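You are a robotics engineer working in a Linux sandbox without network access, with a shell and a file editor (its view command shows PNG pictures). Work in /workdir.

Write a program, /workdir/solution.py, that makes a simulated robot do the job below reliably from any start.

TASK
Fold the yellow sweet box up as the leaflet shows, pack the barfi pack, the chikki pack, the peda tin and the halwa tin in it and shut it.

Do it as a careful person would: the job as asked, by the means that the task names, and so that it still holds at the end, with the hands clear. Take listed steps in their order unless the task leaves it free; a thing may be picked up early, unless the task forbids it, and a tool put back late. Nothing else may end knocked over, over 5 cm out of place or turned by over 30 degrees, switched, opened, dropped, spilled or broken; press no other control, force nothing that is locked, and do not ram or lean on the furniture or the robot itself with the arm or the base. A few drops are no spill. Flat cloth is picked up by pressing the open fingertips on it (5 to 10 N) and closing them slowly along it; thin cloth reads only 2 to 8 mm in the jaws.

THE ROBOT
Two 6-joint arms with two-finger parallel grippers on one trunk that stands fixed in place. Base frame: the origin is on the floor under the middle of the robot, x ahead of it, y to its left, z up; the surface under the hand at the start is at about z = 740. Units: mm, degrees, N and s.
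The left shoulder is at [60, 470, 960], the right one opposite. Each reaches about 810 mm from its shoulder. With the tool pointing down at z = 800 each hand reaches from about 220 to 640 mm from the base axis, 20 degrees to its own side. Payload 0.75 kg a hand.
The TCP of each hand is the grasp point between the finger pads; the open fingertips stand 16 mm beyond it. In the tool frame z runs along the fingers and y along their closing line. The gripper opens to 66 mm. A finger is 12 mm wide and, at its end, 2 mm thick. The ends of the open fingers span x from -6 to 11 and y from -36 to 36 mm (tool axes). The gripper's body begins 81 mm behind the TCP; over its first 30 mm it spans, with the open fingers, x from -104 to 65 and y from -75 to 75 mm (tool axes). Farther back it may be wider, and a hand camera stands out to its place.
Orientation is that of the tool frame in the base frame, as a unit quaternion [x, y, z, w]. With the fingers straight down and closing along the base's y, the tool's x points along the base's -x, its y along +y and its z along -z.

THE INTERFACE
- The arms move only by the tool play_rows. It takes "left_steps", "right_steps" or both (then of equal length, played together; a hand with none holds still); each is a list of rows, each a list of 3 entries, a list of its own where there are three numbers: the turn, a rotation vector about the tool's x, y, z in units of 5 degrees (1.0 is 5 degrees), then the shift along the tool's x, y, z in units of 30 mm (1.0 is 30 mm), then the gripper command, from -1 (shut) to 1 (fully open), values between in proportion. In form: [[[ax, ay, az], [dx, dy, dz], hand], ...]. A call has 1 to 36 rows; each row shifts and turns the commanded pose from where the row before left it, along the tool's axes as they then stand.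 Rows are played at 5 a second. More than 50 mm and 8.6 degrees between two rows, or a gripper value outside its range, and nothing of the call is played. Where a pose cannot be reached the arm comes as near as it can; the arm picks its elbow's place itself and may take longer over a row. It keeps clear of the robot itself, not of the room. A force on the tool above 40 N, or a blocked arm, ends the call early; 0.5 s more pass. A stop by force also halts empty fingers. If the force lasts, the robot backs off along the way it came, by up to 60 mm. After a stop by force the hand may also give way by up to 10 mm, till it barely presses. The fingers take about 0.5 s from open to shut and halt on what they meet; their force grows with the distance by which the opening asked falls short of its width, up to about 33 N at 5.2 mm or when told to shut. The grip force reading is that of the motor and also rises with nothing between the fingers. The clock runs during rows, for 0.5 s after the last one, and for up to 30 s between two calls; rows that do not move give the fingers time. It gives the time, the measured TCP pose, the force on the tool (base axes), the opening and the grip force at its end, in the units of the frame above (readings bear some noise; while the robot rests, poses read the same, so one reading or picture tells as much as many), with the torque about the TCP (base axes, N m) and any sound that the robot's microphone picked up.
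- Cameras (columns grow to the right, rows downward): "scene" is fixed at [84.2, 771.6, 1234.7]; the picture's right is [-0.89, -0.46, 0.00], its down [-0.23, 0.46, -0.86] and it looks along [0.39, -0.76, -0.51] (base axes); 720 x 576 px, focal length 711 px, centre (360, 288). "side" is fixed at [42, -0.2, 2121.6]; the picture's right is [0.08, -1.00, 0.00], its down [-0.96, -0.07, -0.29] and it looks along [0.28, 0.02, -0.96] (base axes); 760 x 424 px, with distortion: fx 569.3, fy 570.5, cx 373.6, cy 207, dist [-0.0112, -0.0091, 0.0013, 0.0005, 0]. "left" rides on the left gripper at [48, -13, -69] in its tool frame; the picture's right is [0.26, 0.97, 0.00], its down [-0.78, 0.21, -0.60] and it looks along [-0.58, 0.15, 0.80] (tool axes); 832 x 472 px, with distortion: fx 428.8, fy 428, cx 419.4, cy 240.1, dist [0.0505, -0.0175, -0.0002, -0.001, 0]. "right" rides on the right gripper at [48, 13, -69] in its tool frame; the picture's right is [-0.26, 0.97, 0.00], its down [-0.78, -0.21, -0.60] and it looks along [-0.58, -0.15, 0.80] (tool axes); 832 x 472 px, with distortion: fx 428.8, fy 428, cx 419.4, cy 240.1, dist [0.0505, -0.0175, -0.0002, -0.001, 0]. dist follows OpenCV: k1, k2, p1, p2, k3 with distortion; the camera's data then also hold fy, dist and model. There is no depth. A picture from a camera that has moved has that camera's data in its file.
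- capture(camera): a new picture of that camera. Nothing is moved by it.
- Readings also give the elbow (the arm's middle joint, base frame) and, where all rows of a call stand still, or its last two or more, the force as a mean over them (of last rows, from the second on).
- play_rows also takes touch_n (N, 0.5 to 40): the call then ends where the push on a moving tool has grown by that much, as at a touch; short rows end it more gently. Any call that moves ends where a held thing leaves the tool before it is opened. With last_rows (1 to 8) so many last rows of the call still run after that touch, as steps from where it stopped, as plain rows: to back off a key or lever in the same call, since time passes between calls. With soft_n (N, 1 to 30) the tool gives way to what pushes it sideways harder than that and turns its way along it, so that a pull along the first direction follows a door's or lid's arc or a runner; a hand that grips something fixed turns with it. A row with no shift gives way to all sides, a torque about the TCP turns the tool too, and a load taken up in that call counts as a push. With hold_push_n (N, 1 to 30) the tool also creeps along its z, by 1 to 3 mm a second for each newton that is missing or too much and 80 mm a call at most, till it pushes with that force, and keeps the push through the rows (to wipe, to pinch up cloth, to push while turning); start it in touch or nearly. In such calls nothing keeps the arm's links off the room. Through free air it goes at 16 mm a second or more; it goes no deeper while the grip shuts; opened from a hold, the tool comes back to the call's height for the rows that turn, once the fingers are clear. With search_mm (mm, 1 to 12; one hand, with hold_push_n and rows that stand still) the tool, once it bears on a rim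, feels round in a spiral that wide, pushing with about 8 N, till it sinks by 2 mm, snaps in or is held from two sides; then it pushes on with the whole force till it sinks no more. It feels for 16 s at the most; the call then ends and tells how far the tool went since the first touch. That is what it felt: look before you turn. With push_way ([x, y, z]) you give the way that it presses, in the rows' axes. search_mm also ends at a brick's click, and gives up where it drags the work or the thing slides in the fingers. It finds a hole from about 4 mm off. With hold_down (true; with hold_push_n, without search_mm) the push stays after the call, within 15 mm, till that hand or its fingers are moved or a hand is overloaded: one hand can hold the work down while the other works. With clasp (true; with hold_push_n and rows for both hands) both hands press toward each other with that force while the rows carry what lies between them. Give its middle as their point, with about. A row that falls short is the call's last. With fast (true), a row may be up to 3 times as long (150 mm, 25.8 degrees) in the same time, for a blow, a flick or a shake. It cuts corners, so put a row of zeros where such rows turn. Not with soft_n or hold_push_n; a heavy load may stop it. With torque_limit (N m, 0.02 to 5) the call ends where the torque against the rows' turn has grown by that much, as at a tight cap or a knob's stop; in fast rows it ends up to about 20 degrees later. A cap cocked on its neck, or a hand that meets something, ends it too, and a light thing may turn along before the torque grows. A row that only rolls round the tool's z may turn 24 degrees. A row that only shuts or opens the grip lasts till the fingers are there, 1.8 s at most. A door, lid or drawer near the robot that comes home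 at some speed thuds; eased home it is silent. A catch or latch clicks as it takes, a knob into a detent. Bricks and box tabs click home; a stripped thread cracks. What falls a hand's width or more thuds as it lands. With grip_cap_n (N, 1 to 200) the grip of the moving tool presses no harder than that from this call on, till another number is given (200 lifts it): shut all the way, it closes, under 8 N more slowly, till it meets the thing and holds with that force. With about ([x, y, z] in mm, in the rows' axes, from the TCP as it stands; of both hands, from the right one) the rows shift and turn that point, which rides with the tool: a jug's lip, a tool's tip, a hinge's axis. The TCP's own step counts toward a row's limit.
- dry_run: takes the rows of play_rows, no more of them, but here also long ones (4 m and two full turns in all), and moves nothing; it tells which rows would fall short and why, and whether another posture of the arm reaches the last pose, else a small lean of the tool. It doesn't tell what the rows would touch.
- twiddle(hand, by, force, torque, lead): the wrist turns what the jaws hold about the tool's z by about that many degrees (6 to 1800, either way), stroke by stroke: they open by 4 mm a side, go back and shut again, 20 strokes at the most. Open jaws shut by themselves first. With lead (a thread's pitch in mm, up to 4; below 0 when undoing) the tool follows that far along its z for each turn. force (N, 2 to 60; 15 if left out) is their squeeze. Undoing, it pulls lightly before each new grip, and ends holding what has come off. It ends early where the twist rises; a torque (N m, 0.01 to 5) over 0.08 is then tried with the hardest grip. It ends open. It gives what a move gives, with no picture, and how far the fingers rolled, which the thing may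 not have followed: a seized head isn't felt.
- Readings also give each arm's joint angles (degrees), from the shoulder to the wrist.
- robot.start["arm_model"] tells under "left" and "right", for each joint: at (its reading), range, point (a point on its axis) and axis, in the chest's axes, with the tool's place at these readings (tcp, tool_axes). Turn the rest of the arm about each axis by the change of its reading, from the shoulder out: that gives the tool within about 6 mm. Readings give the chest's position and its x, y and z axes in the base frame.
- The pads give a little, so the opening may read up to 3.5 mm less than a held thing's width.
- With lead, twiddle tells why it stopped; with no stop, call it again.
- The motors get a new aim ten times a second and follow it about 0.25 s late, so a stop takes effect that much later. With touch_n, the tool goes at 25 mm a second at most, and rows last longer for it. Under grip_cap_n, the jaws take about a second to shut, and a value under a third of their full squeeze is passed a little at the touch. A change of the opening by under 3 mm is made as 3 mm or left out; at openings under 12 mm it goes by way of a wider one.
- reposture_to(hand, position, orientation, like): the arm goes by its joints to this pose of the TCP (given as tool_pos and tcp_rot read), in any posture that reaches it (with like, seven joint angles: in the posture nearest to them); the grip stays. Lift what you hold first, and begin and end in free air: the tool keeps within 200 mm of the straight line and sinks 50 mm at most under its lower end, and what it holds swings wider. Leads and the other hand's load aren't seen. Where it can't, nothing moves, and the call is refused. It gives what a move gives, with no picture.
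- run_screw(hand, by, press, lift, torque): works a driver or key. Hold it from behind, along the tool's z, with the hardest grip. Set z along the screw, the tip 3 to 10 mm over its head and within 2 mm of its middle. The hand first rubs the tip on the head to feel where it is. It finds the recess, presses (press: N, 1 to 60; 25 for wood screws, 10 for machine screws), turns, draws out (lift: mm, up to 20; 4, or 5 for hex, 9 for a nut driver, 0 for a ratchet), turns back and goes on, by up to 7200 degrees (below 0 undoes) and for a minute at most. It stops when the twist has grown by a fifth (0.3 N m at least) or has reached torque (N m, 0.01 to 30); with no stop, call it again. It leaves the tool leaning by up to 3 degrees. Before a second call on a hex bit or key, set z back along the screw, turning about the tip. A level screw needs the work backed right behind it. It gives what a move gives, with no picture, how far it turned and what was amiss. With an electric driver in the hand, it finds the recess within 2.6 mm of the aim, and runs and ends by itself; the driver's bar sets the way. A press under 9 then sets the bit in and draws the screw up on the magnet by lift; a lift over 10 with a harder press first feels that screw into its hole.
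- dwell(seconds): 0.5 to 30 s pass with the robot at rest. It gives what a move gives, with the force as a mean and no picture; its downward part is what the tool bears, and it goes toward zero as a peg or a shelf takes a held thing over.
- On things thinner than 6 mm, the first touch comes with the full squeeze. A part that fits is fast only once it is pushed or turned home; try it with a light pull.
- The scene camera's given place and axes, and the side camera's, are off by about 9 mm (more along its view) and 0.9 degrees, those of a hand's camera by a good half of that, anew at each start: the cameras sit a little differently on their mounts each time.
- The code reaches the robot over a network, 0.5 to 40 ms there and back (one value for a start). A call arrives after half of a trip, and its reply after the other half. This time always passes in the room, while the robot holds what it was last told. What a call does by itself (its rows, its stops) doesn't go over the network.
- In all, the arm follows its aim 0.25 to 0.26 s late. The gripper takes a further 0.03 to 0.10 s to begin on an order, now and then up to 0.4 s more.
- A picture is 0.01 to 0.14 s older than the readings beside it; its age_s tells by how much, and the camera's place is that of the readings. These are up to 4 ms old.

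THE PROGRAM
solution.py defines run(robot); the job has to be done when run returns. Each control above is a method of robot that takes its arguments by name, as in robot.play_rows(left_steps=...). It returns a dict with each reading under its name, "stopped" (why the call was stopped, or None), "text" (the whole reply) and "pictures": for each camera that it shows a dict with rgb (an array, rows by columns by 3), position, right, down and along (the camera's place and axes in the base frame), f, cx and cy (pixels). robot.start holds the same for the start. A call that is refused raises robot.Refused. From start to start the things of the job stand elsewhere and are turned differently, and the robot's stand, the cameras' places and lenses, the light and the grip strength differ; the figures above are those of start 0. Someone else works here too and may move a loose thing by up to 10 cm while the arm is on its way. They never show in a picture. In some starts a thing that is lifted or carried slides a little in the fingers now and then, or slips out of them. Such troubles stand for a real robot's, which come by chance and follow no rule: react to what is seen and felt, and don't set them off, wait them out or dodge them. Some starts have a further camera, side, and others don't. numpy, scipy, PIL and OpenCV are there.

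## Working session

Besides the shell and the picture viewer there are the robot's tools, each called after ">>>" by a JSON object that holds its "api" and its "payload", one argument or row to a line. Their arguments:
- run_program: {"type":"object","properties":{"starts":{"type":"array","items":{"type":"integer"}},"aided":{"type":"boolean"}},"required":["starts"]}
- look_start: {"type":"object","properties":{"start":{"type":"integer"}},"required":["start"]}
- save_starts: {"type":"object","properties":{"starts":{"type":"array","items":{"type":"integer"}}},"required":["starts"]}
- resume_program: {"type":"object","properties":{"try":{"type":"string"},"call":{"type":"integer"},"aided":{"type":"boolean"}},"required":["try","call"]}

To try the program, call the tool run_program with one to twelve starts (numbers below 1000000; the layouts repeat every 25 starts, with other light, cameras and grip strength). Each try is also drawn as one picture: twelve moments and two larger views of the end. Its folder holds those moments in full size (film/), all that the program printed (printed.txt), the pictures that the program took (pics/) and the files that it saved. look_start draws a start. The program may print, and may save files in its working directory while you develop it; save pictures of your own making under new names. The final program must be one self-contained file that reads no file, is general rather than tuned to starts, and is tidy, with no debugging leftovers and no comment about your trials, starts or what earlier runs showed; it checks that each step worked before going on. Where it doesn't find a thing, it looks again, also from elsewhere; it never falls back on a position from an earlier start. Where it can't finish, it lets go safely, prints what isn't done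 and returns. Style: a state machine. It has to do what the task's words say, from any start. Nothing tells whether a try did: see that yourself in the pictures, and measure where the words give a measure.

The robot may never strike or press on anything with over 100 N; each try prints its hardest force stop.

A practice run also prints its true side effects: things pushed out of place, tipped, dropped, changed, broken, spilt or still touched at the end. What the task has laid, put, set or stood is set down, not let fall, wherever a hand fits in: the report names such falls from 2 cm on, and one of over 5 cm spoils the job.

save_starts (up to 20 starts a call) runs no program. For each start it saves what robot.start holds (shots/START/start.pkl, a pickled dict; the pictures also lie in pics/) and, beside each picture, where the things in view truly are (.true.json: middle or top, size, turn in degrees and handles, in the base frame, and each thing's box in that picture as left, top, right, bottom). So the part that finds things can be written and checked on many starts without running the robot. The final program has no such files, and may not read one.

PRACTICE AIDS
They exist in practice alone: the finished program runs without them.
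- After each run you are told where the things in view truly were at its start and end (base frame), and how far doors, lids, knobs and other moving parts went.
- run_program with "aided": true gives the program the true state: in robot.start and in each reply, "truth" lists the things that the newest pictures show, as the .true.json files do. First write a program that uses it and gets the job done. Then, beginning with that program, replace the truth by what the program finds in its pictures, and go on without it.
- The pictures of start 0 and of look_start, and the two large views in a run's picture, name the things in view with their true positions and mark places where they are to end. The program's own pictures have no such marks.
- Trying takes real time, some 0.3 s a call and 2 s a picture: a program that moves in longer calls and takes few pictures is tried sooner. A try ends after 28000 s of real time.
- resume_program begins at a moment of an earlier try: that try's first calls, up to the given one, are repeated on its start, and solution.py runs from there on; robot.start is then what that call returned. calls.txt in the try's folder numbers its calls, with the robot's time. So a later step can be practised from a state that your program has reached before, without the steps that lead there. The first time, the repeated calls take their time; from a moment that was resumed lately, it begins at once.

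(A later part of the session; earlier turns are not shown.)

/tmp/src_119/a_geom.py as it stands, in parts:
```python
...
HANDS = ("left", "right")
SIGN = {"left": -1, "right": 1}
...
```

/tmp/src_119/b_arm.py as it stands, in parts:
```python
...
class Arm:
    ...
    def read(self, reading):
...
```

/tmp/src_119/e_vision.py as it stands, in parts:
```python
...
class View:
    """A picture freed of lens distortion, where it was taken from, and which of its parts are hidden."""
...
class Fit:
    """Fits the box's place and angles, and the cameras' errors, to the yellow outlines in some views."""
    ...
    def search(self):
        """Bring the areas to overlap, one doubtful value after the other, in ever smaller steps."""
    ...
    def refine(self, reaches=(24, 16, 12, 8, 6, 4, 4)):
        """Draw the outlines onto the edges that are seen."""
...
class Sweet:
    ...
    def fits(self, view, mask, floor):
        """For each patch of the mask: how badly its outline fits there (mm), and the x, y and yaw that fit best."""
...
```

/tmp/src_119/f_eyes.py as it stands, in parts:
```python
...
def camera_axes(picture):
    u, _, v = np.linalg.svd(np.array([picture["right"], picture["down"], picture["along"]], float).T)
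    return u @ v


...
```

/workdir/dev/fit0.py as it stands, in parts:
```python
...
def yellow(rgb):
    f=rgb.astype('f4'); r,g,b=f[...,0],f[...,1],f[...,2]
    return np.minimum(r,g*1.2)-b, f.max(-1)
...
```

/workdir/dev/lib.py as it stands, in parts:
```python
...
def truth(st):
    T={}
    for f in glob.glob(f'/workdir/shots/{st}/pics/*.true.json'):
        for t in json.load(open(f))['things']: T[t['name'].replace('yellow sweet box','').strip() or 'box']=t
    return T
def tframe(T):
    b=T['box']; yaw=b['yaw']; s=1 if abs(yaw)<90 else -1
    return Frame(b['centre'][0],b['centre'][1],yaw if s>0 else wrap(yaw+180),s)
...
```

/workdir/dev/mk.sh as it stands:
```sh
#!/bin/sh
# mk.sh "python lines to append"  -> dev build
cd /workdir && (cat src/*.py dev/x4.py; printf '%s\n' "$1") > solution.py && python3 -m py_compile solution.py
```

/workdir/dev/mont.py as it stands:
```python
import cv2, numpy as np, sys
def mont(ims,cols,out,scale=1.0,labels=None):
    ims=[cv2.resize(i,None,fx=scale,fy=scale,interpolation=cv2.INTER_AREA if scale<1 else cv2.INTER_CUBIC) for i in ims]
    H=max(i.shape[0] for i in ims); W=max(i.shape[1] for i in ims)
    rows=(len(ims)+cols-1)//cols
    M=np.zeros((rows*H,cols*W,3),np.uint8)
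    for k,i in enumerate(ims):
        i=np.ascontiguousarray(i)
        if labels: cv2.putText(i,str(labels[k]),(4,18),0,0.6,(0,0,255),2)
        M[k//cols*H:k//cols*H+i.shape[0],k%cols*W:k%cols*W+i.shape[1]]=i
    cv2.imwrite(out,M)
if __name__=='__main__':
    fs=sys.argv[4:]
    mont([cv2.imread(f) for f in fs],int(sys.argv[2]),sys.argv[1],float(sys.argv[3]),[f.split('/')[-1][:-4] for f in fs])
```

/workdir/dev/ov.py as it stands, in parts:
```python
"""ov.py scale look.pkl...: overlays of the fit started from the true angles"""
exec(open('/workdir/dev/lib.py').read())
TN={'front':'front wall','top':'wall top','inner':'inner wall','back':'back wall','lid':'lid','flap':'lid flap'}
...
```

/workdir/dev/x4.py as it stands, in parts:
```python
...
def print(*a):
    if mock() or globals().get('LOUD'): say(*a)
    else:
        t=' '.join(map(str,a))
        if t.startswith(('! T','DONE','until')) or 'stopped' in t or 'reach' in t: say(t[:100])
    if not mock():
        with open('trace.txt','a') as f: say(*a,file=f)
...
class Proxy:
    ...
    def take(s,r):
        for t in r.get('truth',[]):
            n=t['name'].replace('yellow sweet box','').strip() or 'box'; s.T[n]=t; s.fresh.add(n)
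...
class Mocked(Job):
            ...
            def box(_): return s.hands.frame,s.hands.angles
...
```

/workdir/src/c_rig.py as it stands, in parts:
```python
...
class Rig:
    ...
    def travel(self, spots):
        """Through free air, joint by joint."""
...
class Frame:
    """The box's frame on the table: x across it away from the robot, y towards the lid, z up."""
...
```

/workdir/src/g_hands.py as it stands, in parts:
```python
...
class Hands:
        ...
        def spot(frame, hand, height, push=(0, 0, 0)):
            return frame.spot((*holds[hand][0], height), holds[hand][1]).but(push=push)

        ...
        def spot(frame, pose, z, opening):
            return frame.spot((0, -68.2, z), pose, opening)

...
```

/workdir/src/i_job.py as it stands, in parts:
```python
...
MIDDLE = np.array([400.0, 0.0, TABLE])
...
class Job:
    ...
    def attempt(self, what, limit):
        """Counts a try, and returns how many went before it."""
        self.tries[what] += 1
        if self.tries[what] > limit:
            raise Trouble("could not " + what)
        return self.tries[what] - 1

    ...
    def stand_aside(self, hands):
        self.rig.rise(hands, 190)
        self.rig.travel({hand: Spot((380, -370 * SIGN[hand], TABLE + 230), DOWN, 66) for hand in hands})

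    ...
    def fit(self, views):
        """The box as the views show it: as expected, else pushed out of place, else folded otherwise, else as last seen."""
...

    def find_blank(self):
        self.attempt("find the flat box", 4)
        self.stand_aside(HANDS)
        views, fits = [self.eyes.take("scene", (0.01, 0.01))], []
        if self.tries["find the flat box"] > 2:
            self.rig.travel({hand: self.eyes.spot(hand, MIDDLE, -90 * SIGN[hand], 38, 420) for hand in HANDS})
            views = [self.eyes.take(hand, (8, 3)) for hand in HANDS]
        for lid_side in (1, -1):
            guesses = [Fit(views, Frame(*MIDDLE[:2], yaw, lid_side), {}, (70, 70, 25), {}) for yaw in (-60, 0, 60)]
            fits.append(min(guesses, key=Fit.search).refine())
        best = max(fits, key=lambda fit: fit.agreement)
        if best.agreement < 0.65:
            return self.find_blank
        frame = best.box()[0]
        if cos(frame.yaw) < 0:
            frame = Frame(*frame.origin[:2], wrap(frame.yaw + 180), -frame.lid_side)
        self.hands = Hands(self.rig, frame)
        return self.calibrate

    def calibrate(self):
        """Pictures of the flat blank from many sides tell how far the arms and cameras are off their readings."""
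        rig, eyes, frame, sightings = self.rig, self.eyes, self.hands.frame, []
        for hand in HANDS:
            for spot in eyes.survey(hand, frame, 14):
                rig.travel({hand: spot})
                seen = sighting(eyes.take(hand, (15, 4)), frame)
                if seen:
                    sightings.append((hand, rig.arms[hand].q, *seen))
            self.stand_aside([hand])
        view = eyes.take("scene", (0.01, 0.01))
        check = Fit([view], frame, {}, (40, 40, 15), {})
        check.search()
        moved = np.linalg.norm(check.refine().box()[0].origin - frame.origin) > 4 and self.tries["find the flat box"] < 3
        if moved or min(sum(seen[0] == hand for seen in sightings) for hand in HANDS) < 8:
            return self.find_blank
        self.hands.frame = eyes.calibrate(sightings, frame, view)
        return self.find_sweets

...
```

```bash
cd /workdir; for s in 20 22 24; do head -5 runs/127_start$s/trace.txt; done; head -5 runs/118_start16/trace.txt; grep -n "drag\|fold >>" runs/118_start16/trace.txt | cut -c1-200; grep -n ">>" runs/118_start14/trace.txt | cut -c1-150
```

```text
4 == find_blank t=7
11 == calibrate t=13
76 == find_sweets t=192
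77 == view_sweets t=192
79 peer barfi [ 352. -336.] 0.5:[ 352. -338.  168.] e [0.7 3.6] 0 z 11.0 t 0
4 == find_blank t=7
11 == calibrate t=14
75 == find_sweets t=181
76 == view_sweets t=181
78 peer barfi [ 351. -367.] 0.3:[ 352. -369.  134.] e [-1.3  2.2] 0 z 11.0 t 0
4 == find_blank t=8
11 == calibrate t=14
75 == find_sweets t=198
76 == view_sweets t=198
78 peer barfi [ 535. -422.] 0.5:[ 535. -420.   10.] e [0.8 4.9] 1 z 11.0 t 0
4 == find_blank t=7
11 == calibrate t=14
75 == find_sweets t=179
76 == view_sweets t=179
78 peer barfi [ 350. -312.] 0.5:[ 350. -308.   18.] e [-1.5  2.2] 0 z 11.0 t 0
15:115 drag >> stopped in row 7 (left hand): the force on the tool passed its limit at 40 N (the readings are from after the 
23:209 fold >> stopped in row 10 (left hand): the force on the tool passed its limit at 40 N (the readings are from after the
18:195 prise >> stopped in row 10 (right hand): the held thing left the tool; the commanded pose is now the measured one
19:196 prise >> stopped in row 1 (right hand): the held thing left the tool; the commanded pose is now the measured one
29:315 wait >> heard: click, click
35:347 prise >> stopped in row 2 (right hand): the force on the tool passed its limit at 40 N (the readings are from after the
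```

```bash
cd /workdir; ls runs/127_start20/pics | head -12; cat runs/127_start20/pics/*scene.json | head -c 600; python3 dev/mont.py /tmp/m.png 2 0.9 $(ls runs/127_start20/pics/*scene.png | head -1) $(ls runs/127_start24/pics/*scene.png | head -1)
```

```text
000_left.json
000_left.png
000_right.json
000_right.png
000_scene.json
000_scene.png
000_side.json
000_side.png
005_scene.json
005_scene.png
007_scene.json
007_scene.png
{"position": [226.7, -843.7, 1211.9], "right": [0.9676, -0.2527, 0.0], "down": [-0.1057, -0.4048, -0.9083], "along": [0.2295, 0.8788, -0.4184], "f": 728.6, "cx": 360.0, "cy": 288.0, "age_s": 0.077}{"position": [226.7, -843.7, 1211.9], "right": [0.9676, -0.2527, 0.0], "down": [-0.1057, -0.4048, -0.9083], "along": [0.2295, 0.8788, -0.4184], "f": 728.6, "cx": 360.0, "cy": 288.0, "age_s": 0.066}{"position": [226.7, -843.7, 1211.9], "right": [0.9676, -0.2527, 0.0], "down": [-0.1057, -0.4048, -0.9083], "along": [0.2295, 0.8788, -0.4184], "f": 728.6, "cx": 360.0, "cy": 288.0, "age_s": 0.062}{"positio
```

```bash
cd /workdir; python3 dev/mont.py /tmp/m.png 2 0.9 runs/127_start20/pics/005_scene.png runs/127_start24/pics/005_scene.png; cat > /tmp/t7.py <<'E'
exec(open('/workdir/dev/lib.py').read())
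for r in sorted(glob.glob('/workdir/runs/127_*')+glob.glob('/workdir/runs/118_*')):
    f=r+'/pics/005_scene'; p=json.load(open(f+'.json')); p['rgb']=cv2.imread(f+'.png')[...,::-1].copy()
    st=int(r.split('start')[1]); g=tframe(truth(st)); out=[]
    for doubt in ((0.01,0.01),(3,0.3),(9,0.9)):
        v=View(p,np.array(p['position'],float),camera_axes(p),doubt); fits=[]
        v.doubt=np.repeat([0.01,0.01],3)
        for ls in (1,-1):
            G=[Fit([v],Frame(*MIDDLE[:2],yaw,ls),{},(70,70,25),{}) for yaw in (-60,0,60)]
            b=min(G,key=Fit.search); b.doubt[-6:]=np.repeat(doubt,3); fits.append(b.refine())
        b=max(fits,key=lambda f:f.agreement); fr=b.box()[0]
        out.append('%.2f/%.2f e%s'%(b.agreement,min(f.agreement for f in fits),(fr.origin-g.origin)[:2].round()))
    print(st,*out,sep='  ')
E
python3 /tmp/t7.py
```

```text
10  0.79/0.49 e[-10.   0.]  0.79/0.50 e[-6. -6.]  0.80/0.49 e[-6. -5.]
14  0.81/0.81 e[-5. 12.]  0.84/0.84 e[-16.  -8.]  0.83/0.83 e[-18.  -8.]
15  0.69/0.44 e[ 2. -2.]  0.90/0.50 e[ -4. -17.]  0.90/0.50 e[ -5. -16.]
16  0.45/0.35 e[8. 2.]  0.88/0.47 e[ 2. 22.]  0.87/0.46 e[ 2. 23.]
18  0.98/0.66 e[-18.  15.]  0.98/0.68 e[-17.  13.]  0.98/0.70 e[-17.   9.]
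9  0.99/0.47 e[-18. -11.]  0.98/0.48 e[-11.  -7.]  0.98/0.47 e[-14.  -5.]
19  0.69/0.52 e[17. -4.]  0.88/0.54 e[  3. -16.]  0.89/0.52 e[ -4. -15.]
20  0.42/0.25 e[ -2. -48.]  0.81/0.41 e[ -2. -19.]  0.80/0.42 e[ -3. -17.]
21  0.98/0.46 e[-11.  -3.]  0.98/0.44 e[-6. -3.]  0.99/0.45 e[-5. -2.]
22  0.42/0.39 e[13. 14.]  0.89/0.54 e[ -5. -11.]  0.90/0.55 e[-8. -9.]
23  0.90/0.51 e[-8.  1.]  0.91/0.50 e[-4. -4.]  0.91/0.51 e[-1. -4.]
24  0.52/0.41 e[  9. -25.]  0.95/0.53 e[ 0. -5.]  0.96/0.55 e[-1. -6.]
```

View /tmp/m.png

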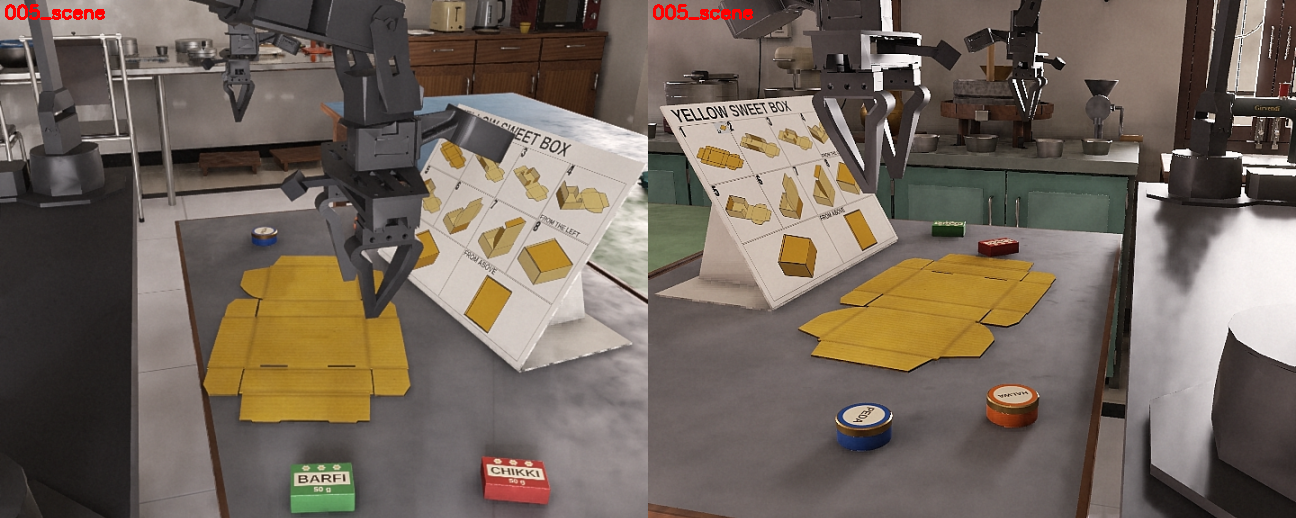

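```bash
cd /workdir; cat > /tmp/t7.py <<'E'
exec(open('/workdir/dev/lib.py').read())
def V(f):
    p=json.load(open(f[:-4]+'.json')); p['rgb']=cv2.imread(f)[...,::-1].copy(); return View(p,np.array(p['position'],float),camera_axes(p),(3,.3))
for r in sorted(glob.glob('/workdir/runs/127_*')+glob.glob('/workdir/runs/118_*')):
    S=sorted(glob.glob(r+'/pics/*scene.png')); S2=[f for f in S if 55<int(f.split('/')[-1][:3])<90][0]
    v=V(S[1]); fits=[]
    for ls in (1,-1):
        G=[Fit([v],Frame(*MIDDLE[:2],yaw,ls),{},(70,70,25),{}) for yaw in (-60,0,60)]
        fits.append(min(G,key=Fit.search).refine())
    b=max(fits,key=lambda f:f.agreement); fr=b.box()[0]
    c=Fit([V(S2)],fr,{},(40,40,15),{}); c.search(); c.refine()
    w=V(S2); x=cv2.erode((v.yellow!=w.yellow).astype('u1'),np.ones((3,3)))
    print(r[-7:],round(b.agreement,2),round(c.agreement,2),(c.box()[0].origin-fr.origin)[:2].round(1),x.sum(),v.yellow.sum())
E
python3 /tmp/t7.py
```

```text
Traceback (most recent call last):
  File "/tmp/t7.py", line 5, in <module>
    S=sorted(glob.glob(r+'/pics/*scene.png')); S2=[f for f in S if 55<int(f.split('/')[-1][:3])<90][0]
                                                  ~~~~~~~~~~~~~~~~~~~~~~~~~~~~~~~~~~~~~~~~~~~~~~~~~^^^
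IndexError: list index out of range
```

```bash
cd /workdir; ls runs/127_start20/pics | tr '\n' ' '; sed -i 's/if 55<int(f.split(.\/.)\[-1\]\[:3\])<90\]\[0\]/if 0]; S2=S[2] if len(S)>2 and int(S[2].split("\/")[-1][:3])<90 else S[1]/' /tmp/t7.py; python3 /tmp/t7.py
```

```text
000_left.json 000_left.png 000_right.json 000_right.png 000_scene.json 000_scene.png 000_side.json 000_side.png 005_scene.json 005_scene.png 007_scene.json 007_scene.png 009_scene.json 009_scene.png 011_left.json 011_left.png 012_right.json 012_right.png 016_left.json 016_left.png 019_left.json 019_left.png 021_left.json 021_left.png 024_left.json 024_left.png 028_left.json 028_left.png 031_left.json 031_left.png 033_left.json 033_left.png 036_left.json 036_left.png 038_left.json 038_left.png 041_left.json 041_left.png 043_left.json 043_left.png 046_left.json 046_left.png 048_left.json 048_left.png 051_left.json 051_left.png 057_right.json 057_right.png 060_right.json 060_right.png 062_right.json 062_right.png 065_right.json 065_right.png 069_right.json 069_right.png 072_right.json 072_right.png 074_right.json 074_right.png 077_right.json 077_right.png 079_right.json 079_right.png 082_right.json 082_right.png 084_right.json 084_right.png 087_right.json 087_right.png 091_right.json 091_right.png 093_right.json 093_right.png 097_scene.json 097_scene.png 098_scene.json 098_scene.png 100_right.json 100_right.png 102_right.json 102_right.png 105_left.json 105_left.png 108_left.json 108_left.png 113_left.json 113_left.png 114_right.json 114_right.png 115_scene.json 115_scene.png 124_left.json 124_left.png 125_right.json 125_right.png 126_scene.json 126_scene.png 140_left.json 140_left.png 141_right.json 141_right.png 142_scene.json 142_scene.png 156_left.json 156_left.png 157_right.json 157_right.png 158_scene.json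 158_scene.png 172_left.json 172_left.png 173_right.json 173_right.png 174_scene.json 174_scene.png 187_left.json 187_left.png 188_right.json 188_right.png 189_scene.json 189_scene.png 202_left.json 202_left.png 203_right.json 203_right.png 204_scene.json 204_scene.png 227_left.json 227_left.png 228_right.json 228_right.png 229_scene.json 229_scene.png 244_left.json 244_left.png 245_right.json 245_right.png 246_scene.json 246_scene.png 254_left.json 254_left.png 255_right.json 255_right.png 256_scene.json 256_scene.png 271_left.json 271_left.png 272_right.json 272_right.png 273_scene.json 273_scene.png 287_left.json 287_left.png 288_right.json 288_right.png 289_scene.json 289_scene.png 304_left.json 304_left.png 305_right.json 305_right.png 306_scene.json 306_scene.png 345_left.json 345_left.png 346_right.json 346_right.png 347_scene.json 347_scene.png 355_left.json 355_left.png 356_right.json 356_right.png 357_scene.json 357_scene.png 369_left.json 369_left.png 370_right.json 370_right.png 371_scene.json 371_scene.png 383_left.json 383_left.png 384_right.json 384_right.png 385_scene.json 385_scene.png 397_left.json 397_left.png 398_right.json 398_right.png 399_scene.json 399_scene.png 411_left.json 411_left.png 412_right.json 412_right.png 413_scene.json 413_scene.png 425_left.json 425_left.png 426_right.json 426_right.png 427_scene.json 427_scene.png 465_left.json 465_left.png 466_right.json 466_right.png 467_scene.json 467_scene.png 484_left.json 484_left.png 485_right.json 485_right.png 486_scene.json 486_scene.png 494_left.json 494_left.png 495_right.json 495_right.png 496_scene.json 496_scene.png 508_left.json 508_left.png 509_right.json 509_right.png 510_scene.json 510_scene.png 513_right.json 513_right.png 518_right.json 518_right.png 519_right.json 519_right.png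 529_left.json 529_left.png 530_right.json 530_right.png 531_scene.json 531_scene.png 534_right.json 534_right.png 538_right.json 538_right.png 543_right.json 543_right.png 544_right.json 544_right.png 553_left.json 553_left.png 554_right.json 554_right.png 555_scene.json 555_scene.png 558_right.json 558_right.png 561_left.json 561_left.png 567_left.json 567_left.png 568_left.json 568_left.png 578_left.json 578_left.png 579_right.json 579_right.png 580_scene.json 580_scene.png 584_left.json 584_left.png 589_left.json 589_left.png 594_left.json 594_left.png 595_left.json 595_left.png 605_left.json 605_left.png 606_right.json 606_right.png 607_scene.json 607_scene.png 610_left.json 610_left.png 635_left.json 635_left.png 636_right.json 636_right.png 637_scene.json 637_scene.png start10 0.79 0.79 [ 0.1 -0.3] 0 37244
start14 0.84 0.82 [-0.  -0.4] 7 34643
start15 0.9 0.89 [ 0.  -0.3] 30 49713
start16 0.88 0.88 [-0.1 -0. ] 0 44154
start18 0.98 0.98 [ 0.1 -0.3] 1 18421
_start9 0.98 0.98 [ 0.4 -0.4] 105 55466
start19 0.88 0.88 [ 0.7 -0.2] 3 37678
start20 0.81 0.82 [ 0.1 -0.1] 0 39325
start21 0.98 0.98 [-0.1 -0.2] 24 55986
start22 0.89 0.9 [ 0.4 -0.2] 1 44125
start23 0.91 0.91 [-0.5 -0.2] 1 42227
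start24 0.95 0.95 [ 0.1 -0.2] 0 31291
```

```bash
cd /workdir; python3 - <<'E'
p='src/i_job.py'; s=open(p).read()
old=s[s.index("    def find_blank(self):"):s.index("        frame = best.box()[0]\n")]
new='''    def find_blank(self):
        def blank_in(views):
            fits = [min((Fit(views, Frame(*MIDDLE[:2], yaw, lid_side), {}, (70, 70, 25), {}) for yaw in (-60, 0, 60)), key=Fit.search)
                    for lid_side in (1, -1)]
            return max((fit.refine() for fit in fits), key=lambda fit: fit.agreement)

        more = 40 * self.attempt("find the flat box", 4)
        self.stand_aside(HANDS)
        best = blank_in([self.eyes.take("scene", (3, 0.3))])
        if best.agreement < 0.65:
            self.rig.travel({hand: self.eyes.spot(hand, MIDDLE, -90 * SIGN[hand], 38, 420 - more) for hand in HANDS})
            best = blank_in([self.eyes.take(hand, (8, 3)) for hand in HANDS])
        if best.agreement < 0.65:
            return self.find_blank
'''
s=s.replace(old,new)
s=s.replace('view = eyes.take("scene", (0.01, 0.01))','view = eyes.take("scene", (3, 0.3))')
s=s.replace("420 - more","420 - more").replace("more = 40 * self","more = 25 * self")
open(p,'w').write(s)
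E
sed -n 10,26p runs/118_start16/trace.txt | cut -c1-200; grep -A1 -E "^(11[2-5]|20[6-9]) " runs/118_start16/log.txt | cut -c1-160;  grep -A1 -E "^(34[3-7]) " runs/118_start14/log.txt | cut -c1-160
```

```text
91 == fold_sides t=215
93 peer peda  [418. 297.] 0.5:[419. 297.   4.] e [-2.2  0.1]  z 11.0 t 0
96 above peda  0.4:[-0.4 -1.6] -1
106 peer peda  [455. 338.] 0.6:[458. 339.   7.] e [-2.4 -0.2]  z 11.0 t 0
111 look 0.90 [390 -33 32] e-2.5,-0.1,0.5
115 drag >> stopped in row 7 (left hand): the force on the tool passed its limit at 40 N (the readings are from after the 
123 look 0.91 [391 -36 30] e-1.6,-0.4,0.1
133 look 0.91 [397 -31 10] e-3.0,0.6,-0.2
143 look 0.91 [398 -32 3] e-3.4,-0.2,0.2
157 look 0.91 [398 -32 3] e-3.1,0.1,0.2 to=8(4) in=5(14)
171 look 0.88 [397 -32 3] e-3.5,0.3,0.3 ns=20(20)
186 look 0.89 [398 -31 3] e-3.2,0.8,0.5 fs=12(12)
201 look 0.89 [397 -31 3] e-3.4,0.6,0.2 fs=28(28)
209 fold >> stopped in row 10 (left hand): the force on the tool passed its limit at 40 N (the readings are from after the
218 look 0.90 [416 -26 9] e-3.8,0.4,-0.4 ns=71(71)
228 look 0.92 [401 -34 3] e-3.3,1.3,-0.4 fr=3(0)
242 look 0.93 [401 -35 3] e-2.9,0.5,-0.4 to=13(4) in=13(28)
112 play settled.drag.travel l F[-3  5  2] w0 g26 r F[-6 -7  2] w0 g26
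      l e[-0.5  1.4  0.2] r e[-0.5  0.6 -0.2]
113 play fold_sides.settled.drag l F[0 0 3] w0 g26 r F[2 1 2] w0 g26
      l e[ 0.1  0.8 -0.5] r e[-2.1  1.2  0.2]
114 play fold_sides.settled.drag l F[-3  6 28] w0 g26 r F[-4 -4 23] w0 g26
      l e[-0.1  4.1  1.2] r e[-2.7  0.4  3.4]
115 play fold_sides.settled.drag l F[ 2 -2  1] w0 g0 r F[-5 -6  1] w0 g26
      l e[-100.8   28.8    1.3] r e[-3.2 -4.   1.6]
--
206 play fold.push_up.approach l F[ 1 -4 21] w0 g23 r F[ 0 -1  3] w66 g0
      r e[ 1.4  0.3 -0.4]
207 play fold.fold.push_up l F[ 3 -3 20] w0 g23 r F[-5 -9  7] w66 g1
      r e[-0.9 -1.4 -1.6]
208 play fold.fold.push_up l F[ 2 -3 22] w0 g23 r F[-2  2 -7] w50 g1
      r e[-0.9  3.2  0.6]
209 play fold_sides.fold.fold l F[-1  1  2] w0 g1 r F[-1  0  2] w19 g0
      r e[-1.9  2.7 11.5]
343 play prised.prise.approach l F[ 1 -2  3] w66 g0 r F[ 3  7 28] w0 g26
      l e[-1.9  2.5 -3.8]
344 play <genexpr>.prised.prise l F[-4  3 31] w65 g0 r F[ 4  8 25] w0 g26
      l e[-3.2  2.  -0.2]
345 play <genexpr>.prised.prise l F[-9  8 10] w58 g7 r F[ 4  7 27] w0 g26
      l e[-1.7  2.  -0.4]
346 play <genexpr>.prised.prise l F[-8  7 18] w38 g0 r F[ 4  6 28] w0 g26
      l e[ 1.2  1.4 -5.3]
347 play <genexpr>.prised.prise l F[-8  6  3] w66 g0 r F[0 1 0] w0 g0
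      l e[  6.8  -0.3 -46.2]
```

```bash
cd /workdir; sh dev/mk.sh "STRICT=1"; timeout 500 python3 dev/mock.py 3 | tail -8
```

```text
DONE 387 t=0 {'bring the box to its place of work': 3}
```

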